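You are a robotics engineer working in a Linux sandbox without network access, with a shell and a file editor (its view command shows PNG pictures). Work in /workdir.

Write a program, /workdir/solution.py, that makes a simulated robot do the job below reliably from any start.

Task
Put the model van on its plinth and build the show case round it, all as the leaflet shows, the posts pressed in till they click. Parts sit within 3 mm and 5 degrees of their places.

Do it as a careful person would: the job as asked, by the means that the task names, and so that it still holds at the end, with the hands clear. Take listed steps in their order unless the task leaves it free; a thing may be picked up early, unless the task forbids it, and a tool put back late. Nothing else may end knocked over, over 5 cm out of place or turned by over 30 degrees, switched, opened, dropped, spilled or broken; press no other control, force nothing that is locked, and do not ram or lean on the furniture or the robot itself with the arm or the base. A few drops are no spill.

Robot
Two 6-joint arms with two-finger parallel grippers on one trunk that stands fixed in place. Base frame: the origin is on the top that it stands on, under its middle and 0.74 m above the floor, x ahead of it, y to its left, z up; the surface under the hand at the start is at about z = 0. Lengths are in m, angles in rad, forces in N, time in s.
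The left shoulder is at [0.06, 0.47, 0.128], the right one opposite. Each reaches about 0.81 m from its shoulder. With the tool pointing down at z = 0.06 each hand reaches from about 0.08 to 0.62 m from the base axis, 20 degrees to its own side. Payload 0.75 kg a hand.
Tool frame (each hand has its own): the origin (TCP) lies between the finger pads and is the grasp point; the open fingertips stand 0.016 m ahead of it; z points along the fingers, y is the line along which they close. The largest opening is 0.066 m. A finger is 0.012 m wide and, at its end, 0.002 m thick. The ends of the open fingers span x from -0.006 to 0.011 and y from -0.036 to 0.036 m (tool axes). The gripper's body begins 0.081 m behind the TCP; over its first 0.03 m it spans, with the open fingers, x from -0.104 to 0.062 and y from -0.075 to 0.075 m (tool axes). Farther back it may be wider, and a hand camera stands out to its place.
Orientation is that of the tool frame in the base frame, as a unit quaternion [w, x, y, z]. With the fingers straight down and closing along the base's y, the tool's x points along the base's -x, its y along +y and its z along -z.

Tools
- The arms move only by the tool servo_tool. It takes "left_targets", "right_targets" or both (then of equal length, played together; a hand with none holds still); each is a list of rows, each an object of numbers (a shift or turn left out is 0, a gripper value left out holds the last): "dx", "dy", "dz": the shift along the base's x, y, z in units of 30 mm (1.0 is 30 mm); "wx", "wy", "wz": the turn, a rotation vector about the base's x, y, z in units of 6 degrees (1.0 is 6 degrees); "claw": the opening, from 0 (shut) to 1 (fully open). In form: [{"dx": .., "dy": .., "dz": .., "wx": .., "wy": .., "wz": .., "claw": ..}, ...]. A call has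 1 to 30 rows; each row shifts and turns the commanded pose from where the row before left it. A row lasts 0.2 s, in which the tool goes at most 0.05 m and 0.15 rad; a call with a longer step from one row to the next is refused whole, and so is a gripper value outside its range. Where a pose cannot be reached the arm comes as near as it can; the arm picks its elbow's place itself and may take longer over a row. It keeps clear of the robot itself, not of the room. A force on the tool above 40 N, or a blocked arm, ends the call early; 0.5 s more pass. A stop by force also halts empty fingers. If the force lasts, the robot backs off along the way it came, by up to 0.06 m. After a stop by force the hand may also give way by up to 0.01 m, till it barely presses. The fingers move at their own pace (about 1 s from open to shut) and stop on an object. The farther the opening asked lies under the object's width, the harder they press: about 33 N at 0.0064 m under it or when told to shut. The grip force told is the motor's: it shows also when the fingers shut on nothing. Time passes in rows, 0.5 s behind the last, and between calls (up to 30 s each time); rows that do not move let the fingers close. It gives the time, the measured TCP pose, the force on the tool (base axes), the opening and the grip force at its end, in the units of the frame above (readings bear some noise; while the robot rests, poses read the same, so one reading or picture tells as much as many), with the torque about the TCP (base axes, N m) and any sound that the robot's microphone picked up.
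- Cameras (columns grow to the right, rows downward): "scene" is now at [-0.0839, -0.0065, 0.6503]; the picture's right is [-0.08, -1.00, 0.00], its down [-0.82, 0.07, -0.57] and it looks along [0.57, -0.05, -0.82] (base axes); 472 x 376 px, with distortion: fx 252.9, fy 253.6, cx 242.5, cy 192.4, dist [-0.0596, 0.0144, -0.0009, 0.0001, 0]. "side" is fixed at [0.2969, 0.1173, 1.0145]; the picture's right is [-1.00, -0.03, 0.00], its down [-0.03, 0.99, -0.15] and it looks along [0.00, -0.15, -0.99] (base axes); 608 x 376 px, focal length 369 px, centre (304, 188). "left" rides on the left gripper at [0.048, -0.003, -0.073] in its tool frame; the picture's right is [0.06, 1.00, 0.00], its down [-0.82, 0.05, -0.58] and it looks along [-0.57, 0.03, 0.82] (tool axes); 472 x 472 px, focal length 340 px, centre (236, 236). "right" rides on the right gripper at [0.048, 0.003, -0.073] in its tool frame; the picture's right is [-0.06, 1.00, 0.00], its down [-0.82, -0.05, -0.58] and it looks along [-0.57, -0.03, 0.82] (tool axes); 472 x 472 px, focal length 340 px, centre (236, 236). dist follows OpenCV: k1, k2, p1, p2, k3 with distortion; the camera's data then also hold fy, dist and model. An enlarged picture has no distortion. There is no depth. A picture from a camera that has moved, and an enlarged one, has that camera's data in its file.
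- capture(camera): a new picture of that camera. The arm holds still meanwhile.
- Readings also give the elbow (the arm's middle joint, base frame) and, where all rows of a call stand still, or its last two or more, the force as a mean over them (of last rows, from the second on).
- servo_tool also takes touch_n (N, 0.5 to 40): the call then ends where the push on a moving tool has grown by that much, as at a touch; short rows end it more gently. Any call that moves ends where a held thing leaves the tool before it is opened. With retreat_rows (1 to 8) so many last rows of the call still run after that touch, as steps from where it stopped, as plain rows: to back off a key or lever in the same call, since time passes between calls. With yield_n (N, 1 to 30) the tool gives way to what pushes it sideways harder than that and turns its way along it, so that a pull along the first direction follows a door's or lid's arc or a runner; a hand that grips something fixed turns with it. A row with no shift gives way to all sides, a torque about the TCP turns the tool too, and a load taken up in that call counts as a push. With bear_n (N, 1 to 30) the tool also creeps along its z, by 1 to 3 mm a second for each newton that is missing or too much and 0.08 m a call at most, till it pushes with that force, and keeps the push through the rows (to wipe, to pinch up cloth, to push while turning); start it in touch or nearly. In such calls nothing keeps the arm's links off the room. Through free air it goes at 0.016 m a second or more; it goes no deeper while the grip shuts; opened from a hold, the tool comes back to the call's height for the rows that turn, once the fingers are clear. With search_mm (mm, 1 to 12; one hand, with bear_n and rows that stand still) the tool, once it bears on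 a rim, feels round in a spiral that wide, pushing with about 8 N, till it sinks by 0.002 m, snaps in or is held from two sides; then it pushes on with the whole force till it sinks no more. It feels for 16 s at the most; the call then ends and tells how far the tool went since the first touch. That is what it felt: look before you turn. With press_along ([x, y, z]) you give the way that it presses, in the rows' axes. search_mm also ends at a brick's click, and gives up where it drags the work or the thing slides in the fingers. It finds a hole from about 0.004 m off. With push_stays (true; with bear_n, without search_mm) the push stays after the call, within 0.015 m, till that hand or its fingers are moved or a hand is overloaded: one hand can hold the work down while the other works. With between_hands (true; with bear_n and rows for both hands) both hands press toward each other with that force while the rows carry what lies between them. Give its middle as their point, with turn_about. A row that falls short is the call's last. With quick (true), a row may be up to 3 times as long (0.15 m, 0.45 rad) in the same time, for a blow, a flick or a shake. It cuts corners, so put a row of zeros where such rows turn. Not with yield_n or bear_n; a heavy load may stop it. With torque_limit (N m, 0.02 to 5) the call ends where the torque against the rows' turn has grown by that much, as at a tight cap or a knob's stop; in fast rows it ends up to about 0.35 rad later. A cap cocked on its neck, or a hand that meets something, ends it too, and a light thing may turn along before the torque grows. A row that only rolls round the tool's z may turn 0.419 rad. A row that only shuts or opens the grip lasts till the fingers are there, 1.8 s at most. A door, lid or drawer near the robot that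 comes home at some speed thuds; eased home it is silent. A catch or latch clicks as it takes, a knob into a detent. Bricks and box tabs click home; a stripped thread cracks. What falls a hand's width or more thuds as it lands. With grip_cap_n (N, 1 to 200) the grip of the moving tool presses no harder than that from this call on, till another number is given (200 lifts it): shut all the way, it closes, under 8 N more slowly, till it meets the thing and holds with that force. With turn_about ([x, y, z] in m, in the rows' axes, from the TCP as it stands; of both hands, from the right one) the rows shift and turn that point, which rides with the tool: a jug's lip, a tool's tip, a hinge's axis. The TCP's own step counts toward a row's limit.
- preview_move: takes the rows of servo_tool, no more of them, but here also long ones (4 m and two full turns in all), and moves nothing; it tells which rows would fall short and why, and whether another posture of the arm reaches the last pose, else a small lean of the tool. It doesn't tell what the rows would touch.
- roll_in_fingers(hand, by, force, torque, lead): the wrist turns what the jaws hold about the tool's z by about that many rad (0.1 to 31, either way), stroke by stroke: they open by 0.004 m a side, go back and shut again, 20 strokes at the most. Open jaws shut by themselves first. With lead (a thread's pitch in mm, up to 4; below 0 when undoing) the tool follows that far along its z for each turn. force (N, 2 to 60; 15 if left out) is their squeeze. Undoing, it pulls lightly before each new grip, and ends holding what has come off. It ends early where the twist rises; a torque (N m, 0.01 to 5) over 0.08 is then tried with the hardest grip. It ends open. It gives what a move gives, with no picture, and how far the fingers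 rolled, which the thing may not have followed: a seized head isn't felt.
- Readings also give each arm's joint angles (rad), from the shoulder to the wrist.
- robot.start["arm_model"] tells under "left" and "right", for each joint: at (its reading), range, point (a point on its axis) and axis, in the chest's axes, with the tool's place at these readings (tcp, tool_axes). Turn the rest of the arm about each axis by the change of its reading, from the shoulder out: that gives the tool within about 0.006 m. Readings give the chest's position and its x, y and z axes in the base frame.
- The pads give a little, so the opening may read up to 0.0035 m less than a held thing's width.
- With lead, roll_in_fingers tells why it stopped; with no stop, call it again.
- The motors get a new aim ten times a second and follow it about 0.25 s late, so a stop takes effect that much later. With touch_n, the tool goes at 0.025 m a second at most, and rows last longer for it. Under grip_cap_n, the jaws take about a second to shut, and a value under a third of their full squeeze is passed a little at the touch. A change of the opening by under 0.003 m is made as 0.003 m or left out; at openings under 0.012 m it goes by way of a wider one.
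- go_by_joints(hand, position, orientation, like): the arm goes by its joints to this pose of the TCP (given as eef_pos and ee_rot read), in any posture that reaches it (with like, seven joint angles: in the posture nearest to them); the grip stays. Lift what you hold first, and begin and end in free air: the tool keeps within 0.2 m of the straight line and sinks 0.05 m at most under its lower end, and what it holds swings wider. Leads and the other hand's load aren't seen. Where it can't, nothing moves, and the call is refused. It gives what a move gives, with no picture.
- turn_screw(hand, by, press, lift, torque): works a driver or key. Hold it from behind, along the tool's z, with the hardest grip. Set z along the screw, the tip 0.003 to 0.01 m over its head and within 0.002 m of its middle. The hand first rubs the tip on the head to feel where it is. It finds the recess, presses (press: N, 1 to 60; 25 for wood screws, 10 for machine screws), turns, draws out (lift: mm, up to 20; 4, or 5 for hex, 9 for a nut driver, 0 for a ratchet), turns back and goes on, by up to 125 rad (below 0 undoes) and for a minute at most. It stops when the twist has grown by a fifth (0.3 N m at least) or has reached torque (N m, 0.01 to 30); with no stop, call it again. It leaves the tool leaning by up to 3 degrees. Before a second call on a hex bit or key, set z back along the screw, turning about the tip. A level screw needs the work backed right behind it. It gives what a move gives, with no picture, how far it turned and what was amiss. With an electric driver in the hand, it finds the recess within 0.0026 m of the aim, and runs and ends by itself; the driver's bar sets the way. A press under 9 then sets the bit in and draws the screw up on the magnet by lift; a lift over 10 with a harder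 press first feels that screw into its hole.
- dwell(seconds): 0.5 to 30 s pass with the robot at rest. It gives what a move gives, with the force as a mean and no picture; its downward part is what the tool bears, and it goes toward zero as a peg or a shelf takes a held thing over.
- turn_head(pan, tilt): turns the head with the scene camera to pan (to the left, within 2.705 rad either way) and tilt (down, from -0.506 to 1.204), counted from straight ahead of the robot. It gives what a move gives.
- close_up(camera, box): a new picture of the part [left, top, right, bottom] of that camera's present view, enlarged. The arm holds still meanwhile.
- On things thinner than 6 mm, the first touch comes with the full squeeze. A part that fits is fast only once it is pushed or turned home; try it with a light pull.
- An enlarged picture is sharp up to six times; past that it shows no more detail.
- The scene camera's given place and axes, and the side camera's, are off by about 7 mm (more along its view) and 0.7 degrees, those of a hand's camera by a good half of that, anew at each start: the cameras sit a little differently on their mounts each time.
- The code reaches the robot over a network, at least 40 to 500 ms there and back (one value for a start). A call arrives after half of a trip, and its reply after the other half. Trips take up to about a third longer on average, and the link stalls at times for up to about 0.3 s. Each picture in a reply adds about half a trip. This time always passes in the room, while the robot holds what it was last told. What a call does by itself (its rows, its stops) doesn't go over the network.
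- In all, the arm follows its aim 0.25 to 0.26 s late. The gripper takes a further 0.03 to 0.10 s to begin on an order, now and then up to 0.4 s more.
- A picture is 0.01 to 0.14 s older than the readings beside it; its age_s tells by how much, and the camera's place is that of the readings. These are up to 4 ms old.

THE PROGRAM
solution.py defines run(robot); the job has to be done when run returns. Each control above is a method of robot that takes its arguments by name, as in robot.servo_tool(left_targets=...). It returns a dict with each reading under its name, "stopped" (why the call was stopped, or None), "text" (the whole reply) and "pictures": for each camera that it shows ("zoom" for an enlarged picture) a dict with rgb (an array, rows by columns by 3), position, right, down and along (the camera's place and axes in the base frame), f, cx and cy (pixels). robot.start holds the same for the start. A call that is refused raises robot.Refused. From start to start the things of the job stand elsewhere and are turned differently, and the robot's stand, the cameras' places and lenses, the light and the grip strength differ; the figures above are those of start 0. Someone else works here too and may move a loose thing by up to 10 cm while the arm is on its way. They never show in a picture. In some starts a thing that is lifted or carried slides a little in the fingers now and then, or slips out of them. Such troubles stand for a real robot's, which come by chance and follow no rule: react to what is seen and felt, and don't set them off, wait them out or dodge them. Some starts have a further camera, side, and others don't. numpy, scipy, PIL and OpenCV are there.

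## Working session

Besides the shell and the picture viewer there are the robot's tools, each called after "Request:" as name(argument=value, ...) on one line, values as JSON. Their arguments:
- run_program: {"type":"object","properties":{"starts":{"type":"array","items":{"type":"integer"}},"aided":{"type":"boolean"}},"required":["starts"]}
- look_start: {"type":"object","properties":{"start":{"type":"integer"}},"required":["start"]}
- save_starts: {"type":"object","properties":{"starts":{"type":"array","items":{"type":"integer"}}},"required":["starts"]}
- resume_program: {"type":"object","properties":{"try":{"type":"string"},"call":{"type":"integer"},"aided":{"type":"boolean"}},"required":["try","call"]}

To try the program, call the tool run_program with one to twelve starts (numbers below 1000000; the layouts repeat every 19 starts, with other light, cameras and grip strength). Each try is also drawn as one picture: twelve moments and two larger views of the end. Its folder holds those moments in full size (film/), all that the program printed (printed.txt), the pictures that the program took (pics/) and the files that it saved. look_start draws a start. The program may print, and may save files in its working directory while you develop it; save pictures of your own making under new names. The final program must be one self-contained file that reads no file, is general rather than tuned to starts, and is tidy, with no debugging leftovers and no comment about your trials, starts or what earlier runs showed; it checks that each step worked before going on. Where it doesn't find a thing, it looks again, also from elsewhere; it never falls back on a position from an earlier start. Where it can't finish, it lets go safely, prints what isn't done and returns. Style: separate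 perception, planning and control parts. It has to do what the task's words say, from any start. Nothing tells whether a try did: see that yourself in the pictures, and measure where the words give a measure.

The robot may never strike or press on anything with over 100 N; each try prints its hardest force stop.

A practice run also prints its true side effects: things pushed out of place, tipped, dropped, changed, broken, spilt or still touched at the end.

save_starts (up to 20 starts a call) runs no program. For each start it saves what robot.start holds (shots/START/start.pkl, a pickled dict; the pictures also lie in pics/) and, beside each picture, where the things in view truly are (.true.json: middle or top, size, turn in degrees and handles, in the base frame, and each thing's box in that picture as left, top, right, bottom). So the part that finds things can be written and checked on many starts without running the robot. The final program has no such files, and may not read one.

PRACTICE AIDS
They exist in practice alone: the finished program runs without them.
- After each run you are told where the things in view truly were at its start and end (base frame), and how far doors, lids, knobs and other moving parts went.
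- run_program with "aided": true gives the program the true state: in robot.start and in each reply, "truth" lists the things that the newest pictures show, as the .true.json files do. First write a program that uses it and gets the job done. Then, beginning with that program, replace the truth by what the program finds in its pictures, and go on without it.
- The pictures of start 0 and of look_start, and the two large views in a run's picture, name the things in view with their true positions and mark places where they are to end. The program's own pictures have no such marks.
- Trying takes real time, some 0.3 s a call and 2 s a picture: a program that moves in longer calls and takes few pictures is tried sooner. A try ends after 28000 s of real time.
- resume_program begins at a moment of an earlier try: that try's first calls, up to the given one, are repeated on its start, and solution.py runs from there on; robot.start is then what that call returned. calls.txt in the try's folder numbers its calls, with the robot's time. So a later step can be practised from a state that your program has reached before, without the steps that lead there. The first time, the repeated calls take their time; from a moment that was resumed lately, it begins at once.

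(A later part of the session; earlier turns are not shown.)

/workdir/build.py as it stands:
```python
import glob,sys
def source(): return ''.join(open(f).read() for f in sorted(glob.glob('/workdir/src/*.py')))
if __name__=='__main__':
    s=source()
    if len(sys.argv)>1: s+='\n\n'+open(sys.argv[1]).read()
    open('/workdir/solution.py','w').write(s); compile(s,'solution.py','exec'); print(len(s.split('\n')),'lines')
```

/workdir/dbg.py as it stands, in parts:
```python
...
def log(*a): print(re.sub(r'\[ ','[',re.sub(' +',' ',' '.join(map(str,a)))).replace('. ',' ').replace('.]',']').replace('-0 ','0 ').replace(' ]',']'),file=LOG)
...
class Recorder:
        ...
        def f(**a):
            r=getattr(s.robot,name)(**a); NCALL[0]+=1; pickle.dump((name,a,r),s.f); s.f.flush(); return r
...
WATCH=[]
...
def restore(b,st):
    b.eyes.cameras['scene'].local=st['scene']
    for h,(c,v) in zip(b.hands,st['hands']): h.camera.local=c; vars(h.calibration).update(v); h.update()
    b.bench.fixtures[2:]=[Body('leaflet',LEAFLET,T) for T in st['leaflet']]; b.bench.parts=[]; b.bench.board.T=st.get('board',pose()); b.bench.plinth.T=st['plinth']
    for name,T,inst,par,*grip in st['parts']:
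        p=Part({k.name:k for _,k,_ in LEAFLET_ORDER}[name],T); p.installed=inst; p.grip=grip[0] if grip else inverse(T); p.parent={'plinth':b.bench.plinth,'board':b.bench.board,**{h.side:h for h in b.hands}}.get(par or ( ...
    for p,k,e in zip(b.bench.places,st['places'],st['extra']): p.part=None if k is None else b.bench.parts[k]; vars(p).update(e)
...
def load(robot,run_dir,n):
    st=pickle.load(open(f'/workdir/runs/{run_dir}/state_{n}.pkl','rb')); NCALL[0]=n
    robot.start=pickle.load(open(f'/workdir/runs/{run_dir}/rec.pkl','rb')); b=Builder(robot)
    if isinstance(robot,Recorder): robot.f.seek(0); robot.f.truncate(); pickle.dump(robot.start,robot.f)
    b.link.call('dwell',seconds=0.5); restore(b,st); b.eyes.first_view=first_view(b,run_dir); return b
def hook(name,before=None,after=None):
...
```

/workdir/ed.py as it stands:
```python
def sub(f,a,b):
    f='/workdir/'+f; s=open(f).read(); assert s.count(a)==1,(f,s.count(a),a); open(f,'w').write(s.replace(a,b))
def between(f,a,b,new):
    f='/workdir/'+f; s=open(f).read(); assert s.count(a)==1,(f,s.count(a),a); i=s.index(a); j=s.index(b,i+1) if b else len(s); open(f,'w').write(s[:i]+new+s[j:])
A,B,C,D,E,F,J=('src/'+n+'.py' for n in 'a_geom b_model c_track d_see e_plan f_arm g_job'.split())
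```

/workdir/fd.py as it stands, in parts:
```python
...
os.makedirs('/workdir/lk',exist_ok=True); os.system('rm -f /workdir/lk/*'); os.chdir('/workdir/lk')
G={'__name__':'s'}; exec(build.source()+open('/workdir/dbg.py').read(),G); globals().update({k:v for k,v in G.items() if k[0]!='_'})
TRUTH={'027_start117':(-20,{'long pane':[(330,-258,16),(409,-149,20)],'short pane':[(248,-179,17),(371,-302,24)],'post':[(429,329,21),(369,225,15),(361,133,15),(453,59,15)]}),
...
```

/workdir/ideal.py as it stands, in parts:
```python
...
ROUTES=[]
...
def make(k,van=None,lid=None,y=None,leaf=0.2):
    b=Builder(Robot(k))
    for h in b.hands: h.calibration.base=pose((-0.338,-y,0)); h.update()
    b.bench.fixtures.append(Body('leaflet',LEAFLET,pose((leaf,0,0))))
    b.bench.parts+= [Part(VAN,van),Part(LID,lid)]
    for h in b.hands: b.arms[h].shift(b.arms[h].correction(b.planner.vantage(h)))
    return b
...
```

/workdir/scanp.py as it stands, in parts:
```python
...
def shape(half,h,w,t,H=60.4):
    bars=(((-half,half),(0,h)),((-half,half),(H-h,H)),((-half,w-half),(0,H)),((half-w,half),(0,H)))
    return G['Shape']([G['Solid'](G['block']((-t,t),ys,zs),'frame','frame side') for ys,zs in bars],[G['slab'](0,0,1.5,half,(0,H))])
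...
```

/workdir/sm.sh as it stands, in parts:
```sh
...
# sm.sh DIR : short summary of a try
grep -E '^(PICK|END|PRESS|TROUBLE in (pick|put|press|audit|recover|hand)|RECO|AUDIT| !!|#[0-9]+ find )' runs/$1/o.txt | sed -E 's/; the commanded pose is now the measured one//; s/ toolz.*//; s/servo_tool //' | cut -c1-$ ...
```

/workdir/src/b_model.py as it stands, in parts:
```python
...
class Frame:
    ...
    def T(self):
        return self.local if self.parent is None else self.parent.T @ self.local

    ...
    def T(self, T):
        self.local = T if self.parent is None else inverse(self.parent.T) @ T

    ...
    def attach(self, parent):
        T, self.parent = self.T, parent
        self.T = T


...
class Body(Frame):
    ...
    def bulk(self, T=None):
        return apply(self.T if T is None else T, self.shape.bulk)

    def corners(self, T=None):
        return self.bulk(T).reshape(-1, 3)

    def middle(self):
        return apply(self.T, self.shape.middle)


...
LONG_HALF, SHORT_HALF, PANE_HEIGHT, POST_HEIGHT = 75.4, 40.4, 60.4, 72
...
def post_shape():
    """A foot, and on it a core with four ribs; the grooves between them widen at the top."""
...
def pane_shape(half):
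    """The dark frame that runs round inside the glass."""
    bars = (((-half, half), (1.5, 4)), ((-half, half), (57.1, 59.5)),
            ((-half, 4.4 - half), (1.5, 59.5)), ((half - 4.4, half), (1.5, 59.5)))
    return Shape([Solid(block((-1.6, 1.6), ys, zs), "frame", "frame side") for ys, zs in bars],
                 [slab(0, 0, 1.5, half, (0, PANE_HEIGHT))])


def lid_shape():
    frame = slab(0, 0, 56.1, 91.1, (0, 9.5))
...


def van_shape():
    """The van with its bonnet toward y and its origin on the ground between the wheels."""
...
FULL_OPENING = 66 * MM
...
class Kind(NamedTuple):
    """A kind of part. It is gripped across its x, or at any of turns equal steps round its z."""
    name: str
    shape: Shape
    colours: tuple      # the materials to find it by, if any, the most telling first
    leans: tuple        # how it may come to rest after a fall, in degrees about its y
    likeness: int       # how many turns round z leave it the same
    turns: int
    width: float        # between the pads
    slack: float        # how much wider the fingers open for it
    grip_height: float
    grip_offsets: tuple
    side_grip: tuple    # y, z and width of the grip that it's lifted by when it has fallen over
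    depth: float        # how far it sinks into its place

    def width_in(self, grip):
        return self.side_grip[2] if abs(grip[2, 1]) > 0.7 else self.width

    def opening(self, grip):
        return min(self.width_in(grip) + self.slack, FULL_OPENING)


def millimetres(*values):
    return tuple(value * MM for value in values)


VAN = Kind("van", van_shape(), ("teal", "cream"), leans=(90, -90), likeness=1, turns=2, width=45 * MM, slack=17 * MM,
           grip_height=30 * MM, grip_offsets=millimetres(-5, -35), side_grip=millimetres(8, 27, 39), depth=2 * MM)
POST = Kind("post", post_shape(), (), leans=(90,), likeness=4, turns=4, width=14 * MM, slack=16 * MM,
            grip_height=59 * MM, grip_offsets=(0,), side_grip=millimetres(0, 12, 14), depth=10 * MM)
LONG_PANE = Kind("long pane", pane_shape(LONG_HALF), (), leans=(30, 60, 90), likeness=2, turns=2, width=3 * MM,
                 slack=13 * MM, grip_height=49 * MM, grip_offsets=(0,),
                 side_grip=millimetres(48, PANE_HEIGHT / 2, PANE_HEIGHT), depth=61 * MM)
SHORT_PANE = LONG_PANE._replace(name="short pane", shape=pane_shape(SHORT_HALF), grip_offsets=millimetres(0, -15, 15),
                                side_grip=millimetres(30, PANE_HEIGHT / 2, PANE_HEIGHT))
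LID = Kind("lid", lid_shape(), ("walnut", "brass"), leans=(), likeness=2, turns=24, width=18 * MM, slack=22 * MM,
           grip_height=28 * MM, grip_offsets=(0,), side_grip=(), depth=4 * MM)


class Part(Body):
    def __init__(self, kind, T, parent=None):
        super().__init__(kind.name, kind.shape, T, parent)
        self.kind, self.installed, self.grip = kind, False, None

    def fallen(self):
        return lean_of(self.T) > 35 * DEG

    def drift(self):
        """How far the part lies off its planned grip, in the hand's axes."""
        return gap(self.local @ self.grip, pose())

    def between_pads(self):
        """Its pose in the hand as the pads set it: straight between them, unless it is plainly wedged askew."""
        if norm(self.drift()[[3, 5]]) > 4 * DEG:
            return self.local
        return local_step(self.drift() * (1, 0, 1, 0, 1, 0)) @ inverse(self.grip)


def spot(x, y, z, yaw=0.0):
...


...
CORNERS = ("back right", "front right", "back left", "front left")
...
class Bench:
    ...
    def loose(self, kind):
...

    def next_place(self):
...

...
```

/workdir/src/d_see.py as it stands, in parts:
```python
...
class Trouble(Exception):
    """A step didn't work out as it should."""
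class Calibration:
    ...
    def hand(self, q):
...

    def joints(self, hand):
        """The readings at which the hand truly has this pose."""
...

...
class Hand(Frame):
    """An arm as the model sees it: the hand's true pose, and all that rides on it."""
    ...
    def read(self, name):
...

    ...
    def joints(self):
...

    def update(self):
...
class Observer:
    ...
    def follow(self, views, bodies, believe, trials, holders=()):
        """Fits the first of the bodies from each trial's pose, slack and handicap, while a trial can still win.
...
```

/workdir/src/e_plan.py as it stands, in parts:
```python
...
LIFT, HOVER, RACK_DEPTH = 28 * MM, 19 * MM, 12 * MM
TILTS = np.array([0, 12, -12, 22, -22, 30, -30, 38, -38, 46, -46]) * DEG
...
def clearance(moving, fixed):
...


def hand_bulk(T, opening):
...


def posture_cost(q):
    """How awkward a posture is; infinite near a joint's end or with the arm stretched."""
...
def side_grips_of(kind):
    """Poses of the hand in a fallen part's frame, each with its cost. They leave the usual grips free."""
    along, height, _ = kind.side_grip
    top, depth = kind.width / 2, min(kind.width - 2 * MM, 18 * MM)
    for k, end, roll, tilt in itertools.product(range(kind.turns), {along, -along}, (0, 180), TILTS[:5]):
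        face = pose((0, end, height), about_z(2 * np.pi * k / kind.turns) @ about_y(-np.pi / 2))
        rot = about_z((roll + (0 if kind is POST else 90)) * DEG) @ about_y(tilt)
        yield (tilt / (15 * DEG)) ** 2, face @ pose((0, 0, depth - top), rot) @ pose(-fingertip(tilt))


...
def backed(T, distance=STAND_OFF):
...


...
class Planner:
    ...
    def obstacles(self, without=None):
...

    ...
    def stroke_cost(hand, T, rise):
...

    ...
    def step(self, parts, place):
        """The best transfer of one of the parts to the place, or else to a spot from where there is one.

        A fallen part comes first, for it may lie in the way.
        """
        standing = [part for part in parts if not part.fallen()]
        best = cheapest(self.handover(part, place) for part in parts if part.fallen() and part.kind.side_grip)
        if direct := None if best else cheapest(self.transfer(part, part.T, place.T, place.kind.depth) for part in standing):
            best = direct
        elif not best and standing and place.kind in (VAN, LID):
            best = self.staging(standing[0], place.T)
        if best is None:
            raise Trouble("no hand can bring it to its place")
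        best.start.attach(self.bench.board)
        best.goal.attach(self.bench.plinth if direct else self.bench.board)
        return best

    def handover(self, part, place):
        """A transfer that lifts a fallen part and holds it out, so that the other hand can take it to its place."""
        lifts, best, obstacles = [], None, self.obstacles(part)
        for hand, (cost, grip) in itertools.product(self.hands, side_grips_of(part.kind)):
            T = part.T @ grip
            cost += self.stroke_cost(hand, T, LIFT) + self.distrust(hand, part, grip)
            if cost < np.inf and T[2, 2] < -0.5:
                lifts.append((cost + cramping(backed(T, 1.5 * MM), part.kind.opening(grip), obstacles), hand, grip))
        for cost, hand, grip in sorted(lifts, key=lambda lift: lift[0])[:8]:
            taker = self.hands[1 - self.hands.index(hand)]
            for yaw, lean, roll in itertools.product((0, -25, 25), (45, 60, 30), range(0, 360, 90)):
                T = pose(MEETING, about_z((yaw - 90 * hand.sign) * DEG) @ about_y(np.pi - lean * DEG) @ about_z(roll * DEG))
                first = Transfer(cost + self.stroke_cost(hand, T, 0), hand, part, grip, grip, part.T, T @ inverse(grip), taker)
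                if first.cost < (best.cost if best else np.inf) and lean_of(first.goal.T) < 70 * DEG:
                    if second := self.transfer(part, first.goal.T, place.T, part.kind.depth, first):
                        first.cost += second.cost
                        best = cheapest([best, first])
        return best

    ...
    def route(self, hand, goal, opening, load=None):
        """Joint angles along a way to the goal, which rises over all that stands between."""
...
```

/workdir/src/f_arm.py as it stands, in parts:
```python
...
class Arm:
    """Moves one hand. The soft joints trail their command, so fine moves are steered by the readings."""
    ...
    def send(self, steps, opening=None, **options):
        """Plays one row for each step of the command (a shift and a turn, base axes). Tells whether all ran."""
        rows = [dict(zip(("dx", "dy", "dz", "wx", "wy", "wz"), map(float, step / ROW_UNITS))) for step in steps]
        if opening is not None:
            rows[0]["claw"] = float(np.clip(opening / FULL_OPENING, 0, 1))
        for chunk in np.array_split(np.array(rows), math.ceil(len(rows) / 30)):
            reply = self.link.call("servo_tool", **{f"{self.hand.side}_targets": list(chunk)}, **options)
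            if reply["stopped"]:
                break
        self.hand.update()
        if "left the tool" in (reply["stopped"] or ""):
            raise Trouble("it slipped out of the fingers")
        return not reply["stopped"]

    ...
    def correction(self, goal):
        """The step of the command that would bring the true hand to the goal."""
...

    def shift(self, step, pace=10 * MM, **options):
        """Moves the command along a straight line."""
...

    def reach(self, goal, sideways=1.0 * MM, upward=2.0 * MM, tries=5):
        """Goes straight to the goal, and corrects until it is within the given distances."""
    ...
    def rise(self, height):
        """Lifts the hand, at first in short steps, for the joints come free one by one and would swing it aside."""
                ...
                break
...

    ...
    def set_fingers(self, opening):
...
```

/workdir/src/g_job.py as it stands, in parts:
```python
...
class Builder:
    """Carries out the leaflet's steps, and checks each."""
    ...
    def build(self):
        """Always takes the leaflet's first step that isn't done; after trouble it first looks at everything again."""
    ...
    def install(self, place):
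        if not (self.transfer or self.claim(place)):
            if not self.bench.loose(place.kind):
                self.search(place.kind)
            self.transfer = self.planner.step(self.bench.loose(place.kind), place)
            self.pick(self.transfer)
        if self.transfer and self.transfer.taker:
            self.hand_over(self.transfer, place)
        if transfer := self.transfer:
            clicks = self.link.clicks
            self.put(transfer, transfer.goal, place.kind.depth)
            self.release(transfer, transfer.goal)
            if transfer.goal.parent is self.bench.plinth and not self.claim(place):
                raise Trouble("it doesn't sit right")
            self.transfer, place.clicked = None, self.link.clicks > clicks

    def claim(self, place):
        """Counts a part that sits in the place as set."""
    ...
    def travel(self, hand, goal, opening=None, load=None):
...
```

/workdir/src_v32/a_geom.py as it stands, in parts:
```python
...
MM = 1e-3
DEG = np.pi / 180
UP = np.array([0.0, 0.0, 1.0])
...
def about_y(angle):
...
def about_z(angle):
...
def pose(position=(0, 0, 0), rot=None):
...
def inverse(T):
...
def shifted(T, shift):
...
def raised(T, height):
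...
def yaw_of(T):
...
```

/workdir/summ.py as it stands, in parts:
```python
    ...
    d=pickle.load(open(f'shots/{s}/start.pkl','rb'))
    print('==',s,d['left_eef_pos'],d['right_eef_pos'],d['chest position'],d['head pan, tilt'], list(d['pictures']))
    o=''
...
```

```bash
cd /workdir && cat > ho.py <<'EOF'
"""handover planning for parts that lie about"""
from ideal import *
import contextlib,io
Hand.feels=lambda s,w:True
Arm.sink=lambda self,goal,height,gain=0,up=UP:self.shift(self.correction(shifted(goal,max(height,0)*up))) or True
rng=np.random.default_rng(int(sys.argv[1])); stat=collections.Counter()
for n in range(int(sys.argv[2])):
    y=rng.choice([-0.07,-0.02,0.03]); b=make(0,spot(130,-20,8),spot(-60,270,8,0.5),y)
    k=[0,0,1,2,3,4,5,6,7,8][n%10]
    for pl in b.bench.places[:k]:
        p=b.bench.loose(pl.kind)[0]; p.T=pl.T; b.claim(pl); pl.clicked=True
    place=b.bench.places[k]; p=b.bench.loose(place.kind)[0]; home=p.T[:3,3]; p.attach(None)
    while True:
        R=about_z(rng.uniform(0,6.3))@about_y(rng.choice([-1,1])*90*DEG); c=home*rng.uniform(0.3,1)+rng.normal(0,0.03,3); c[2]=0
        p.T=pose(c-R@p.shape.middle,R); p.T=raised(p.T,0.008-p.corners()[:,2].min())
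        o=b.planner.obstacles(p); o=o[o[...,2].max(1)>0.009]
        if clearance(p.bulk(),o)>0.001: break
    t0=time.time(); T0=p.T; msg=''
    try:
        b.install(place); msg='ok'
    except Trouble as e: msg=str(e)
    stat[p.name,msg]+=1
    bad=[r for r in ROUTES if r[0]<min(r[1],r[2],0.012)-0.004]; ROUTES.clear()
    print(n,place.name,(c*1e3).round()[:2],'z',T0[:3,2].round(1),'room %.0f'%(clearance(p.bulk(T0),o)*1e3),msg,'%.0fs'%(time.time()-t0),*['%s %s %.0f(%.0f,%.0f)'%(r[3],r[4],r[0]*1e3,r[1]*1e3,r[2]*1e3) for r in bad],flush=True)
print(stat)
EOF
time python ho.py 0 30
```

```text
0 van [118.  45.] z [ 0.8 -0.6  0. ] room 3 ok 2s
1 van [138. -57.] z [0.1 1.  0. ] room 4 no hand can bring it to its place 3s
2 back right post [ 38. 129.] z [0.8 0.5 0. ] room 4 ok 1s
3 front right post [108.  86.] z [1. 0. 0.] room 13 ok 1s
4 back left post [ 64. 150.] z [-0.1  1.   0. ] room 5 ok 2s
5 front left post [ 60. 244.] z [ 0.1 -1.   0. ] room 7 no hand can bring it to its place 0s
6 back pane [ -13. -264.] z [-1. -0.  0.] room 1 ok 0s
7 left pane [-128. -145.] z [ 0.3 -1.   0. ] room 13 ok 1s
8 right pane [-119. -175.] z [0.8 0.5 0. ] room 5 no hand can bring it to its place 3s
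9 front pane [ 164. -236.] z [ 1.  -0.1  0. ] room 5 ok 1s
10 van [119. -27.] z [0.8 0.6 0. ] room 3 ok 1s
11 van [93. 27.] z [1.  0.2 0. ] room 1 no hand can bring it to its place 2s
12 back right post [ 25. 159.] z [ 0.5 -0.9  0. ] room 11 ok 1s
13 front right post [ 76. 108.] z [ 0.9 -0.5  0. ] room 13 ok 1s
14 back left post [ 30. 159.] z [0.4 0.9 0. ] room 21 ok 3s
15 front left post [ 57. 270.] z [-0.1  1.   0. ] room 10 no hand can bring it to its place 0s
16 back pane [ -11. -193.] z [-1. -0.  0.] room 1 ok 0s
17 left pane [-100. -106.] z [0.6 0.8 0. ] room 1 ok 2s
18 right pane [-117. -194.] z [-0.2 -1.   0. ] room 4 no hand can bring it to its place 3s
19 front pane [112. -43.] z [-1.  -0.2  0. ] room 9 ok 1s
20 van [126.  22.] z [-1.  -0.1  0. ] room 41 ok 2s
21 van [128. -22.] z [-0.9  0.3  0. ] room 30 ok 2s
22 back right post [69. 42.] z [-0.1  1.   0. ] room 1 ok 0s
23 front right post [ 64. 149.] z [ 0.2 -1.   0. ] room 4 ok 0s
24 back left post [ 29. 189.] z [0.5 0.9 0. ] room 3 ok 3s
25 front left post [ 53. 161.] z [-0.1 -1.   0. ] room 11 no hand can bring it to its place 0s
26 back pane [132. -54.] z [-1.   0.1  0. ] room 25 ok 1s
27 left pane [-114. -194.] z [-1.   0.3  0. ] room 7 ok 1s
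28 right pane [-117. -253.] z [-1.  0.  0.] room 19 no hand can bring it to its place 3s
29 front pane [101. -87.] z [ 0.9 -0.5  0. ] room 4 ok 1s
Counter({('post', 'ok'): 9, ('long pane', 'ok'): 6, ('van', 'ok'): 4, ('post', 'no hand can bring it to its place'): 3, ('short pane', 'ok'): 3, ('short pane', 'no hand can bring it to its place'): 3, ('van', 'no hand can bring it to its place'): 2})
real	0m42.477s
user	0m42.315s
sys	0m0.165s
```

```bash
cd /workdir && cat > x5.py <<'EOF'
exec(open('/workdir/dbg.py').read())
# dev: lets some parts fall on their way, to exercise search and handover
def dropping(b,shares):
    old=Builder.put; seen=set()
    def put(self,tr,goal,depth):
        name=self.bench.next_place().name
        if name not in shares or name in seen or goal.parent is not self.bench.plinth: return old(self,tr,goal,depth)
        seen.add(name); part,h=tr.part,tr.hand; arm=self.arms[h]; belief=part.local
        if name=='van':
            opts=[]
            for s in(-1,1):
                P=pose(tr.start.T[:3,3]+(0.01,0,0),about_z(yaw_of(tr.start.T))@about_y(s*58*DEG)); P=raised(P,0.022-part.corners(P)[:,2].min()); T=P@inverse(part.local)
                opts.append((min(posture_cost(h.calibration.joints(T)),50)+100*(clearance(hand_bulk(T,0.066),self.planner.obstacles(part))<0.008),s,T))
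            log('van drop options',[o[0] for o in opts])
            if min(opts)[0]>=50: return old(self,tr,goal,depth)
            self.travel(h,min(opts)[2],load=part)
        else:
            path=self.planner.route(h.update(),raised(goal.T@inverse(part.local),depth+HOVER),h.read('opening'),part); n=int(shares[name]*(len(path)-1))
            if n>1: arm.follow(path[:n+1])
        log('DROP',name,(part.T[:3,3]*1e3).round())
        arm.set_fingers(min(part.kind.width+20*MM,0.066)); arm.set_fingers(min(part.kind.width+20*MM,0.066))
        if name=='van': arm.reach(backed(h.T),sideways=10*MM,upward=15*MM)
        arm.set_fingers(0)
        raise Trouble('it slipped out of the fingers')
    Builder.put=put
def _ho(b,giver,place): log('HANDOVER',giver.hand.side,'to',giver.taker.side)
hook('hand_over',_ho); hook('grasp'); hook('search',lambda b,k:log('SEARCH',k.name))
_run2=run
def run(robot):
    rng=np.random.default_rng(int(abs(robot.start['left_eef_pos'][0]*1e4+robot.start['left_wrist_force'][1]*1e3)))
    names=['van',rng.choice([c+' post' for c in CORNERS]),rng.choice(['back pane','left pane','front pane'])]
    dropping(None,{n:rng.uniform(0.15,0.7) for n in names}); _run2(robot)
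EOF
sed -i 's/leans=(90,), likeness=4/leans=(80, 90), likeness=4/' src/b_model.py && python build.py x5.py
```

```text
2095 lines
```

Request:
run_program(starts=[100,101,102])

```text
start 100: the program ran to its end; ended at 588 s after 603 calls; force stops 0; side effects: none; picture: runs/033_start100/film.png
truly, at the start (base frame, m): model van middle [0.518, 0.289, 0.027], turned 167.0 degrees; long pane middle [0.368, -0.256, 0.04], turned -90.0 degrees; short pane middle [0.28, -0.198, 0.04], turned -90.0 degrees; long pane middle [0.453, -0.256, 0.04], turned -90.0 degrees; short pane middle [0.28, -0.32, 0.04], turned -90.0 degrees; case lid middle [0.215, 0.194, 0.023], turned 33.0 degrees; corner post middle [0.428, 0.291, 0.045], turned -90.0 degrees; corner post middle [0.428, 0.241, 0.045], turned -90.0 degrees; corner post middle [0.428, 0.191, 0.045], turned -90.0 degrees; corner post middle [0.428, 0.141, 0.045], turned -90.0 degrees; model plinth middle [0.338, -0.02, 0.018], turned -90.0 degrees; case board middle [0.358, -0.02, 0.011], turned -90.0 degrees; case leaflet middle [0.619, -0.01, 0.133], turned -89.0 degrees; polishing cloth middle [0.315, 0.507, 0.019], its own corners [[0.46, 0.467, 0.001], [0.338, 0.456, 0.001], [0.221, 0.608, 0.018], [0.314, 0.47, 0.042]], 23% lying open
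truly, at the end (base frame, m): model van middle [0.337, -0.018, 0.049], turned -90.0 degrees; long pane middle [0.368, -0.256, 0.04], turned -90.0 degrees; short pane middle [0.28, -0.198, 0.04], turned -90.0 degrees; long pane middle [0.453, -0.256, 0.04], turned -90.0 degrees; short pane middle [0.28, -0.32, 0.04], turned -90.0 degrees; case lid middle [0.215, 0.194, 0.023], turned 33.0 degrees; corner post middle [0.383, -0.1, 0.054], turned -90.0 degrees; corner post middle [0.515, 0.209, 0.013], turned -92.0 degrees; corner post middle [0.383, 0.06, 0.054], turned -90.0 degrees; corner post middle [0.293, -0.1, 0.054], turned -90.0 degrees; polishing cloth middle [0.315, 0.507, 0.019], its own corners [[0.46, 0.467, 0.001], [0.338, 0.456, 0.001], [0.221, 0.608, 0.018], [0.314, 0.47, 0.042]], 23% lying open; orange t-shirt middle [0.531, -0.501, 0.044], its own corners (two of the hem, then the upper outer ends) [[0.523, -0.408, 0.003], [0.549, -0.512, 0.002], [0.402, -0.421, 0.012], [0.59, -0.433, 0.001]], the middle of its top edge [0.499, -0.612, 0.005], 12% lying open; model plinth middle [0.338, -0.02, 0.018], turned -90.0 degrees
van: it slipped out of the fingers; looking again
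back left post: it slipped out of the fingers; looking again
front left post: no hand can bring it to its place; looking again
front left post: no hand can bring it to its place; looking again
front left post: no hand can bring it to its place; looking again
front left post: no hand can bring it to its place; looking again
front left post: no hand can bring it to its place; looking again
front left post: no hand can bring it to its place; looking again
Giving up: the front left post couldn't be set.
Not done: front left post, back pane, left pane, right pane, front pane, lid.

start 101: the program ran to its end; ended at 460 s after 509 calls; force stops 0; side effects: none; picture: runs/033_start101/film.png
truly, at the start (base frame, m): model van middle [0.46, -0.07, 0.032], turned -87.0 degrees; long pane middle [0.368, -0.306, 0.04], turned -90.0 degrees; short pane middle [0.28, -0.248, 0.04], turned -90.0 degrees; long pane middle [0.453, -0.306, 0.04], turned -90.0 degrees; short pane middle [0.28, -0.37, 0.04], turned -90.0 degrees; case lid middle [0.248, 0.199, 0.023], turned 140.0 degrees; corner post middle [0.428, 0.241, 0.045], turned -90.0 degrees; corner post middle [0.428, 0.191, 0.045], turned -90.0 degrees; corner post middle [0.428, 0.141, 0.045], turned -90.0 degrees; corner post middle [0.428, 0.091, 0.045], turned -90.0 degrees; model plinth middle [0.338, -0.07, 0.018], turned -90.0 degrees; case board middle [0.358, -0.07, 0.011], turned -90.0 degrees; case leaflet middle [0.626, -0.067, 0.133], turned -90.0 degrees
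truly, at the end (base frame, m): model van middle [0.338, -0.07, 0.049], turned -90.0 degrees; long pane middle [0.368, -0.306, 0.04], turned -90.0 degrees; short pane middle [0.28, -0.248, 0.04], turned -90.0 degrees; long pane middle [0.453, -0.305, 0.04], turned -90.0 degrees; short pane middle [0.28, -0.37, 0.04], turned -90.0 degrees; case lid middle [0.247, 0.199, 0.023], turned 140.0 degrees; corner post middle [0.293, -0.15, 0.054], turned -90.0 degrees; corner post middle [0.425, 0.057, 0.015], turned -125.0 degrees; corner post middle [0.382, 0.01, 0.054], turned -90.0 degrees; corner post middle [0.383, -0.15, 0.054], turned -90.0 degrees; polishing cloth middle [0.315, 0.457, 0.019], its own corners [[0.46, 0.417, 0.001], [0.338, 0.406, 0.001], [0.221, 0.558, 0.018], [0.314, 0.42, 0.042]], 23% lying open; orange t-shirt middle [0.531, -0.551, 0.044], its own corners (two of the hem, then the upper outer ends) [[0.523, -0.458, 0.003], [0.549, -0.562, 0.002], [0.402, -0.471, 0.012], [0.59, -0.483, 0.001]], the middle of its top edge [0.499, -0.662, 0.005], 12% lying open; model plinth middle [0.338, -0.07, 0.018], turned -90.0 degrees
front left post: it slipped out of the fingers; looking again
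front left post: no hand can bring it to its place; looking again
front left post: no hand can bring it to its place; looking again
front left post: no hand can bring it to its place; looking again
front left post: no hand can bring it to its place; looking again
front left post: no hand can bring it to its place; looking again
Giving up: the front left post couldn't be set.
Not done: front left post, back pane, left pane, right pane, front pane, lid.

start 102: the program ran to its end; ended at 1132 s after 1182 calls; force stops 0; side effects: none; picture: runs/033_start102/film.png
truly, at the start (base frame, m): model van middle [0.46, -0.07, 0.032], turned -87.0 degrees; long pane middle [0.368, -0.306, 0.04], turned -90.0 degrees; short pane middle [0.28, -0.248, 0.04], turned -90.0 degrees; long pane middle [0.453, -0.306, 0.04], turned -90.0 degrees; short pane middle [0.28, -0.37, 0.04], turned -90.0 degrees; case lid middle [0.263, 0.254, 0.023], turned -63.0 degrees; corner post middle [0.428, 0.241, 0.045], turned -90.0 degrees; corner post middle [0.428, 0.191, 0.045], turned -90.0 degrees; corner post middle [0.428, 0.141, 0.045], turned -90.0 degrees; corner post middle [0.428, 0.091, 0.045], turned -90.0 degrees; model plinth middle [0.338, -0.07, 0.018], turned -90.0 degrees; case board middle [0.358, -0.07, 0.011], turned -90.0 degrees; case leaflet middle [0.623, -0.067, 0.133], turned -90.0 degrees; polishing cloth middle [0.315, 0.457, 0.019], its own corners [[0.46, 0.417, 0.001], [0.338, 0.406, 0.001], [0.221, 0.558, 0.018], [0.314, 0.42, 0.042]], 23% lying open
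truly, at the end (base frame, m): model van middle [0.338, -0.069, 0.049], turned -90.0 degrees; long pane middle [0.383, -0.07, 0.059], turned -90.0 degrees; short pane middle [0.338, 0.011, 0.059], turned 0.0 degrees; long pane middle [0.293, -0.069, 0.059], turned -90.0 degrees; short pane middle [0.338, -0.149, 0.059], turned -180.0 degrees; case lid middle [0.337, -0.071, 0.099], turned -90.0 degrees; corner post middle [0.293, -0.15, 0.054], turned -90.0 degrees; corner post middle [0.293, 0.01, 0.054], turned -90.0 degrees; corner post middle [0.383, 0.01, 0.054], turned -90.0 degrees; corner post middle [0.383, -0.15, 0.054], turned -91.0 degrees; polishing cloth middle [0.315, 0.457, 0.019], its own corners [[0.46, 0.417, 0.001], [0.338, 0.406, 0.001], [0.221, 0.558, 0.018], [0.314, 0.42, 0.042]], 23% lying open; orange t-shirt middle [0.531, -0.551, 0.044], its own corners (two of the hem, then the upper outer ends) [[0.523, -0.458, 0.003], [0.549, -0.562, 0.002], [0.402, -0.471, 0.012], [0.59, -0.483, 0.001]], the middle of its top edge [0.499, -0.662, 0.005], 12% lying open
front left post: it slipped out of the fingers; looking again
front pane: it slipped out of the fingers; looking again
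The show case is built.
```

```bash
cd /workdir && for s in 100 101 102; do echo "== $s"; grep -E '^(PICK|HANDOVER|SEARCH|DROP|van drop|TROUBLE|#[0-9]+ find | !!)' runs/033_start$s/o.txt | sed -E 's/; the commanded pose is now the measured one//; s/ toolz.*//; s/servo_tool //' | grep -v 'heard: snap' | cut -c1-190 | uniq | head -40; done
```

```text
== 100
#3 find van True .91/111 .91/111 [182.03 310.22 0.63 -5.65 5.48 -103.13] 1.1s
#4 find lid True .94/366 .94/366 [-123.18 213.82 8.86 0.03 -0.12 122.74] 0.9s
PICK van left cost 2.4 from [182 310 1]
van drop options [np.float64(0.012059994775615368), np.float64(100.92352346117114)]
DROP van [198 309 64]
TROUBLE in install it slipped out of the fingers
SEARCH van
#12 find van True .88/329 .88/329 .43/438 .42/429 .37/386 .39/389 .55/333 .56/333 .44/347 .42/370 .45/328 .45/327 .50/337 .49/322 .30/612 .27/556 [200.06 305.69 4.88 -10.87 -5.24 -114.73] 7.
PICK van left cost 3.2 from [200 306 5]
 !! t=123 None ['left hand out of reach, approached as far as the arm can: row 11 (row 11: the arm is stretched; short by 0.018 m and 0.035 rad)']
PICK post left cost 2.2 from [90 311 9]
PICK post left cost 1.0 from [90 161 9]
PICK post left cost 0.2 from [90 261 9]
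DROP back left post [92 228 145]
 !! t=411 None ['heard: thud']
TROUBLE in install it slipped out of the fingers
SEARCH post
#40 find post True .62/71 .61/72 .51/135 .48/139 .27/320 .28/326 .43/237 .43/232 .47/215 .50/219 .25/287 .27/293 .29/198 .34/195 .30/193 .32/118 .28/80 .39/158 .25/70 .23/72 .27/149 .33/253 
PICK post left cost 0.2 from [90 211 9]
TROUBLE in install no hand can bring it to its place
== 101
#3 find van True .85/141 .87/141 [123.88 0.73 5.53 -0.17 0.63 3.06] 1.1s
#4 find lid True .97/326 .97/326 [-90.63 268.72 9.43 0.15 -0.1 49.99] 0.9s
PICK van right cost 0.4 from [124 1 6]
van drop options [np.int64(150), np.int64(150)]
PICK post right cost 2.9 from [90 161 9]
PICK post left cost 2.4 from [90 311 9]
PICK post left cost 0.3 from [90 211 9]
PICK post left cost 0.1 from [90 261 9]
DROP front left post [39 165 87]
TROUBLE in install it slipped out of the fingers
SEARCH post
#45 find post True .79/331 .79/331 .95/335 .95/335 [57.58 147.66 15.19 26.28 86.98 -28.35] 2.3s
TROUBLE in install no hand can bring it to its place
== 102
#3 find van True .85/163 .84/161 [124.86 0.33 4.58 -0.43 1.04 3.01] 1.1s
#4 find lid True .94/434 .94/434 [-75.55 323.38 9.66 -0.02 -0.07 27.32] 1.0s
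PICK van right cost 0.3 from [125 0 5]
van drop options [np.float64(100.57301180880083), np.int64(150)]
PICK post right cost 2.8 from [90 161 9]
PICK post left cost 2.5 from [90 311 9]
PICK post left cost 0.3 from [90 211 9]
PICK post left cost 0.1 from [90 261 9]
DROP front left post [83 239 79]
TROUBLE in install it slipped out of the fingers
SEARCH post
#45 find post True .73/236 .73/236 .48/271 .52/264 .32/98 .32/124 .28/218 .44/197 .23/201 .25/192 .54/251 .60/212 .84/252 .84/250 .46/88 .47/89 .29/137 .22/125 [82.89 239.73 19.78 0.16 0.2 -
PICK post left cost 0.1 from [83 240 20]
PICK long pane right cost 0.4 from [30 -236 9]
PICK short pane right cost 1.1 from [-58 -178 9]
PICK short pane right cost 0.6 from [-58 -300 9]
PICK long pane right cost 0.1 from [115 -236 9]
DROP front pane [90 -161 152]
 !! t=892 None ['heard: thud']
TROUBLE in install it slipped out of the fingers
SEARCH long pane
#81 find long pane True .67/808 .66/809 .31/765 .39/845 .51/342 .55/341 .43/651 .45/652 .48/333 .48/334 .60/755 .63/707 .42/273 .46/271 .39/693 .33/700 .52/260 .61/350 .25/450 .28/467 .35/25
PICK long pane right cost 0.1 from [88 -162 8]
PICK lid left cost 1.5 from [-76 323 10]
```

View /workdir/runs/033_start102/film.png

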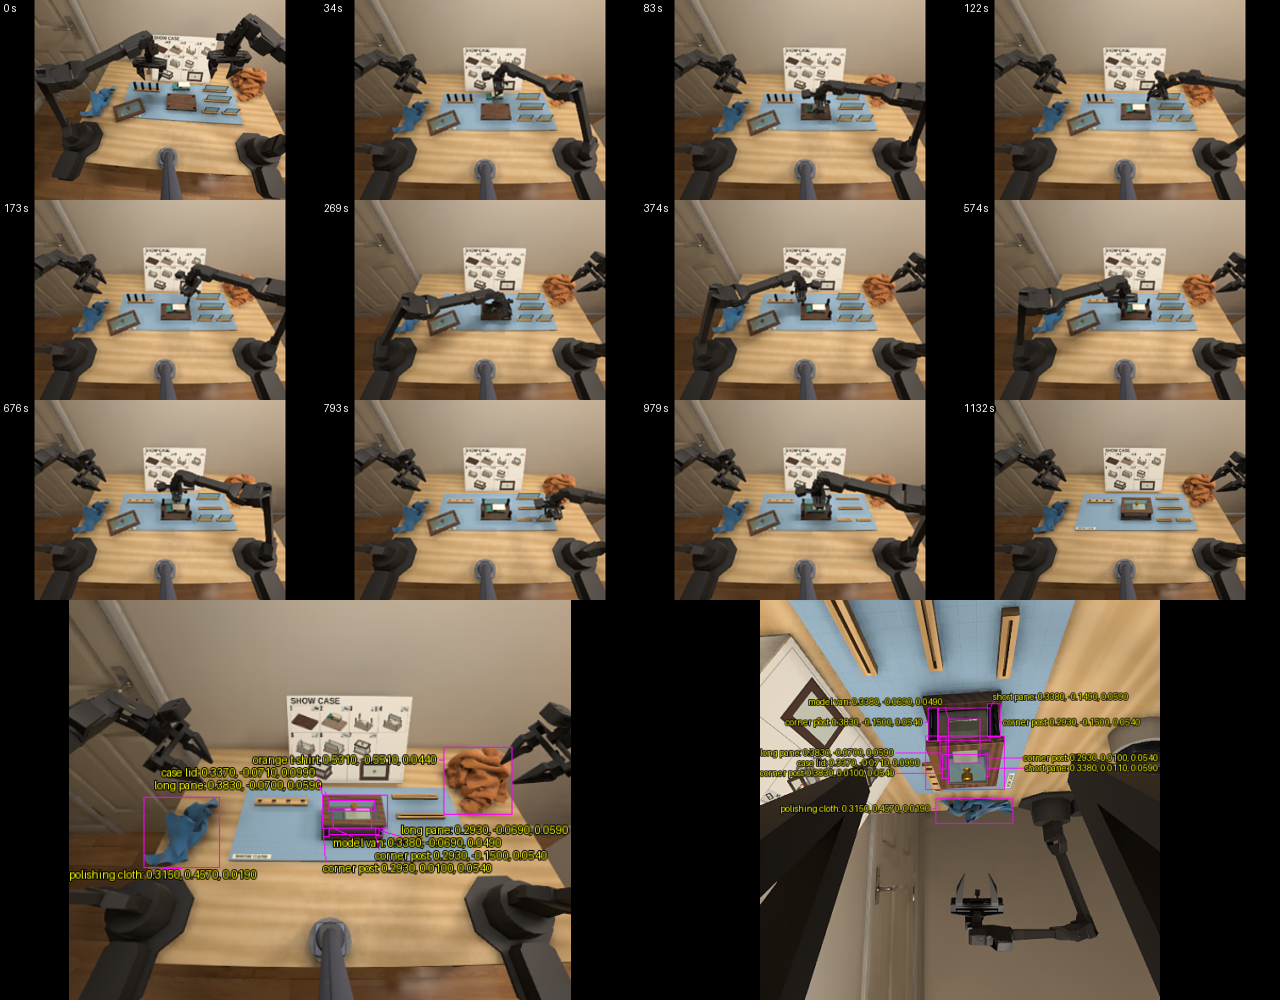

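```bash
cd /workdir && cat > st.py <<'EOF'
"""loads a saved state offline: from st import *; b=offline(run,call)"""
import sys,os,pickle,build,numpy as np,cv2,time
os.makedirs('/workdir/lk',exist_ok=True); os.chdir('/workdir/lk')
G={'__name__':'s'}; exec(build.source()+open('/workdir/dbg.py').read(),G); globals().update({k:v for k,v in G.items() if k[0]!='_'})
def offline(run,n=None):
    import glob
    n=n or max(int(f.split('_')[-1][:-4]) for f in glob.glob(f'/workdir/runs/{run}/state_*.pkl'))
    st=pickle.load(open(f'/workdir/runs/{run}/state_{n}.pkl','rb'))
    class R: Refused=KeyError; start=pickle.load(open(f'/workdir/runs/{run}/rec.pkl','rb'))
    b=Builder(R()); b.link.reading=st['reading']; b.link.tools=st['tools']; restore(b,st); return b
EOF
cat > /tmp/t.py <<'EOF'
from st import *
for run in('033_start100','033_start101'):
    b=offline(run); p=b.bench.loose(POST)[0]; print(run,(p.T[:3,3]*1e3).round(),(p.middle()*1e3).round(),p.T[:3,:3].T.round(2).tolist())
    ob=b.planner.obstacles(p); L=[]
    for h,(c,g) in itertools.product(b.hands,side_grips_of(POST)):
        T=p.T@g; s=b.planner.stroke_cost(h,T,LIFT)
        if T[2,2]<-0.5 and s<np.inf: L.append((h.side,round(c,1),round(s,1),T[:3,2].round(1).tolist(),[round(1e3*min(clearance(hand_bulk(backed(T,k+1.5*MM),o),ob) for k in(0,.027,.055)),1) for o in(.030,.022)]))
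    for l in L[:12]: print('  ',l)
EOF
PYTHONPATH=. python /tmp/t.py; grep -n 'saved' runs/033_start10[01]/o.txt | tail -22 | tr '\n' ' ' | sed 's/runs.033_start//g; s/o.txt:[0-9]*:== saved//g'
```

```text
100/ done at call 518 100/ done at call 567 100/ audit at call 578 100/ audit at call 583 100/ audit at call 588 100/ audit at call 593 100/ audit at call 598 100/ audit at call 603 101/ survey at call 20 101/ done at call 85 101/ done at call 158 101/ done at call 203 101/ done at call 269 101/ done at call 316 101/ done at call 377 101/ done at call 430 101/ audit at call 484 101/ audit at call 489 101/ audit at call 494 101/ audit at call 499 101/ audit at call 504 101/ audit at call 509 Traceback (most recent call last):
  File "/tmp/t.py", line 1, in <module>
    from st import *
  File "/workdir/st.py", line 2, in <module>
    import sys,os,pickle,build,numpy as np,cv2,time
ModuleNotFoundError: No module named 'cv2'
```

```bash
cd /workdir && ls runs/033_start100/L040* runs/033_start100/film | tr '\n' ' '; grep '#40' runs/033_start100/o.txt | rev | cut -c1-80 | rev; python -c "
import cv2,numpy as np,glob
a=cv2.imread(sorted(glob.glob('runs/033_start100/film/*'))[-3]); print(a.shape)
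import pickle
f=open('runs/033_start100/rec.pkl','rb'); pickle.load(f); P=[]
try:
    while 1:
        n,a,r=pickle.load(f)
        if n=='close_up' and r['t']>411: P.append((a,r['pictures']['zoom']['rgb']))
        if len(P)>3: break
except EOFError: pass
print([p[0] for p in P])
cv2.imwrite('/tmp/v.png',np.hstack([cv2.resize(p[1][:376,:,::-1],None,fx=1.5,fy=1.5) for p in P[:2]]))
"
```

```text
runs/033_start100/L040_find.jpg  runs/033_start100/film: 00_0s.png 01_28s.png 02_53s.png 03_91s.png 04_114s.png 05_149s.png 06_188s.png 07_236s.png 08_291s.png 09_402s.png 10_498s.png 11_588s.png (400, 640, 3)bash: rev: command not found
bash: rev: command not found
Traceback (most recent call last):
  File "<string>", line 9, in <module>
    if n=='close_up' and r['t']>411: P.append((a,r['pictures']['zoom']['rgb']))
                         ~^^^^^
KeyError: 't'
```

```bash
cd /workdir && PYTHONPATH=/workdir:$PYTHONPATH python /tmp/t.py
```

```text
033_start100 [215. 229.   4.] [180. 230.   9.] [[-0.16, -0.14, -0.98], [-0.0, -0.99, 0.14], [-0.99, 0.02, 0.16]]
   ('left', np.float64(0.6), np.float64(0.0), [0.0, -0.1, -1.0], [np.float64(-24.2), np.float64(-24.6)])
   ('left', np.float64(2.2), np.float64(0.0), [0.2, -0.1, -1.0], [np.float64(-23.1), np.float64(-23.4)])
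   ('left', np.float64(0.0), np.float64(2.5), [-0.2, -0.1, -1.0], [np.float64(-21.7), np.float64(-22.0)])
   ('left', np.float64(0.6), np.float64(1.2), [0.0, -0.1, -1.0], [np.float64(-24.3), np.float64(-24.6)])
   ('left', np.float64(2.2), np.float64(0.8), [0.2, -0.1, -1.0], [np.float64(-23.1), np.float64(-23.4)])
033_start101 [ 58. 148.  15.] [ 87. 127.  15.] [[-0.01, -0.02, -1.0], [0.57, 0.82, -0.02], [0.82, -0.57, 0.01]]
   ('left', np.float64(0.6), np.float64(1.7), [0.2, -0.1, -1.0], [np.float64(-7.7), np.float64(-7.2)])
   ('left', np.float64(2.2), np.float64(1.5), [0.3, -0.2, -0.9], [np.float64(-7.7), np.float64(-6.5)])
   ('left', np.float64(0.0), np.float64(0.0), [-0.0, -0.0, -1.0], [np.float64(-7.6), np.float64(-6.4)])
   ('left', np.float64(0.6), np.float64(0.0), [0.2, -0.1, -1.0], [np.float64(-7.7), np.float64(-7.2)])
   ('left', np.float64(2.2), np.float64(0.2), [0.3, -0.2, -0.9], [np.float64(-7.7), np.float64(-6.5)])
```

View /workdir/runs/033_start100/film/11_588s.png

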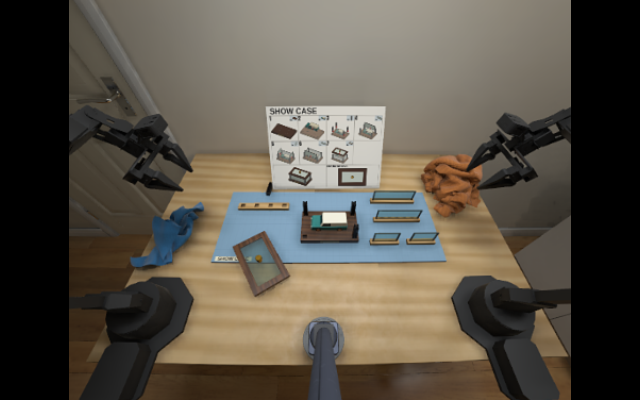

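```bash
cd /workdir && cat > /tmp/e1.py <<'EOF'
from ed import *
between(B,'    side_grip: tuple    #','def millimetres','''    side_width: float   # between the pads, when it's lifted after it has fallen over
    side_spots: tuple   # the y and z at which it may be gripped then
    depth: float        # how far it sinks into its place

    def width_in(self, grip):
        return self.side_width if sideways(grip) else self.width

    def opening(self, grip):
        return min(self.side_width + 10 * MM if sideways(grip) else self.width + self.slack, FULL_OPENING)


def sideways(grip):
    """Whether a hand with this pose in a part's frame comes from the part's side rather than from above."""
    return abs(grip[2, 2]) < 0.5


''')
between(B,'VAN = Kind(','class Part','''VAN = Kind("van", van_shape(), ("teal", "cream"), leans=(90, -90), likeness=1, turns=2, width=45 * MM, slack=17 * MM,
           grip_height=30 * MM, grip_offsets=millimetres(-5, -35),
           side_width=39 * MM, side_spots=((8, 27), (-8, 27), (-35, 23)), depth=2 * MM)
POST = Kind("post", post_shape(), (), leans=(80, 90), likeness=4, turns=4, width=14 * MM, slack=16 * MM,
            grip_height=59 * MM, grip_offsets=(0,),
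            side_width=14 * MM, side_spots=((0, 12), (0, 24), (0, 36)), depth=10 * MM)
LONG_PANE = Kind("long pane", pane_shape(LONG_HALF), (), leans=(30, 60, 90), likeness=2, turns=2, width=3 * MM,
                 slack=13 * MM, grip_height=49 * MM, grip_offsets=(0,),
                 side_width=PANE_HEIGHT * MM, side_spots=((-48, 30.2), (48, 30.2)), depth=61 * MM)
SHORT_PANE = LONG_PANE._replace(name="short pane", shape=pane_shape(SHORT_HALF), grip_offsets=millimetres(0, -15, 15),
                                side_spots=((-30, 30.2), (30, 30.2)))
LID = Kind("lid", lid_shape(), ("walnut", "brass"), leans=(), likeness=2, turns=24, width=18 * MM, slack=22 * MM,
           grip_height=28 * MM, grip_offsets=(0,), side_width=0, side_spots=(), depth=4 * MM)


''')
between(E,'    along, height, _ = kind.side_grip','        rot = about_z((roll','''    top, depth = kind.width / 2, min(kind.width - 2 * MM, 18 * MM)
    for k, (y, z), roll, tilt in itertools.product(range(kind.turns), kind.side_spots, (0, 180), TILTS[:5]):
        face = pose(millimetres(0, y, z), about_z(2 * np.pi * k / kind.turns) @ about_y(-np.pi / 2))
''')
sub(E,'if part.fallen() and part.kind.side_grip)','if part.fallen())')
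sub(E,'key=lambda lift: lift[0])[:8]:','key=lambda lift: lift[0])[:12]:')
EOF
PYTHONPATH=/workdir:$PYTHONPATH python /tmp/e1.py && time python ho.py 0 30 | tail -31 | grep -v ' ok [0-9]*s$'
```

```text
5 front left post [ 60. 244.] z [ 0.1 -1.   0. ] room 7 no hand can bring it to its place 0s
15 front left post [ 57. 270.] z [-0.1  1.   0. ] room 10 no hand can bring it to its place 0s
18 right pane [-117. -194.] z [-0.2 -1.   0. ] room 4 no hand can bring it to its place 4s
28 right pane [-117. -253.] z [-1.  0.  0.] room 19 no hand can bring it to its place 3s
Counter({('post', 'ok'): 10, ('van', 'ok'): 6, ('long pane', 'ok'): 6, ('short pane', 'ok'): 4, ('post', 'no hand can bring it to its place'): 2, ('short pane', 'no hand can bring it to its place'): 2})
real	0m53.611s
user	0m53.729s
sys	0m0.076s
```

```bash
cd /workdir && cat > top.py <<'EOF'
# dev: topples some parts on their way, to exercise search and handover
def toppling(names,rng,early=False):
    old=Builder.put; seen=set()
    def put(self,tr,goal,depth):
        name=self.bench.next_place().name
        if name not in names or name in seen or goal.parent is not self.bench.plinth: return old(self,tr,goal,depth)
        seen.add(name); part,h=tr.part,tr.hand; arm=self.arms[h]; ob=self.planner.obstacles(part); low=ob[ob[...,2].max(1)>0.009]
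        lean={'van':70,'post':35}.get(part.name,30); wide=min(part.kind.width+30*MM,0.066)
        for _ in range(6000):
            x,y=rng.uniform(-0.1,0.14),rng.uniform(-0.25,0.25); s=rng.choice([-1,1]); Z=about_z(rng.uniform(0,6.28))
            P=pose((x,y,0),Z@about_y(s*lean*DEG)); P=raised(P,0.016-part.corners(P)[:,2].min()); T=P@inverse(part.local)
            L=pose((x,y,0),Z@about_y(s*90*DEG)); L=raised(L,0.008-part.corners(L)[:,2].min())
            if posture_cost(h.calibration.joints(T))+posture_cost(h.calibration.joints(backed(T)))<3 and clearance(hand_bulk(T,wide),ob)>0.004 and clearance(hand_bulk(backed(T),wide),ob)>0.004 and clearance(part.bulk(L),low)>0.012 and np.abs(part.corners(L)[:,0]-0.02).max()<0.15: break
        else: log('no toppling',name); return old(self,tr,goal,depth)
        self.travel(h,raised(T,0.03),load=part); arm.reach(T,sideways=4*MM,upward=4*MM)
        log('DROP',name,(part.T[:3,3]*1e3).round())
        arm.set_fingers(wide); arm.reach(backed(h.T),sideways=10*MM,upward=15*MM); arm.rise(30*MM); arm.set_fingers(0)
        raise Trouble('it slipped out of the fingers')
    Builder.put=put
def _ho(b,giver,place): WATCH.clear(); log('HANDOVER',giver.hand.side,'to',giver.taker.side)
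hook('hand_over',_ho); hook('grasp'); hook('search',lambda b,k:log('SEARCH',k.name))
EOF
cat > x5.py <<'EOF'
exec(open('/workdir/dbg.py').read()); exec(open('/workdir/top.py').read())
_run2=run
def run(robot):
    rng=np.random.default_rng(int(abs(robot.start['left_eef_pos'][0]*1e4+robot.start['left_wrist_force'][1]*1e3)))
    toppling(['van',rng.choice([c+' post' for c in CORNERS]),rng.choice(['back pane','left pane','front pane'])],rng); _run2(robot)
EOF
cat > hs.sh <<'EOF'
#!/bin/bash
for d in "$@"; do echo "== $d"; grep -E '^(HANDOVER|SEARCH|DROP|no topp|TROUBLE|#[0-9]+ find | !!|END)' runs/$d/o.txt | sed -E 's/; the commanded pose is now the measured one//; s/servo_tool //; s/( \.[0-9]+\/[0-9]+){8} .*\[/ .. [/; s/ t=.*\]$//' | grep -v 'heard: snap' | tail -n +3 | cut -c1-190 | uniq | tr '\n' '|' | sed -E 's/\|END ([a-z ]+) (True|False)/ ;\1/g' | tr '|' '\n' | head -${N:-30}; done
EOF
chmod +x hs.sh; python build.py x5.py
```

```text
2075 lines
```

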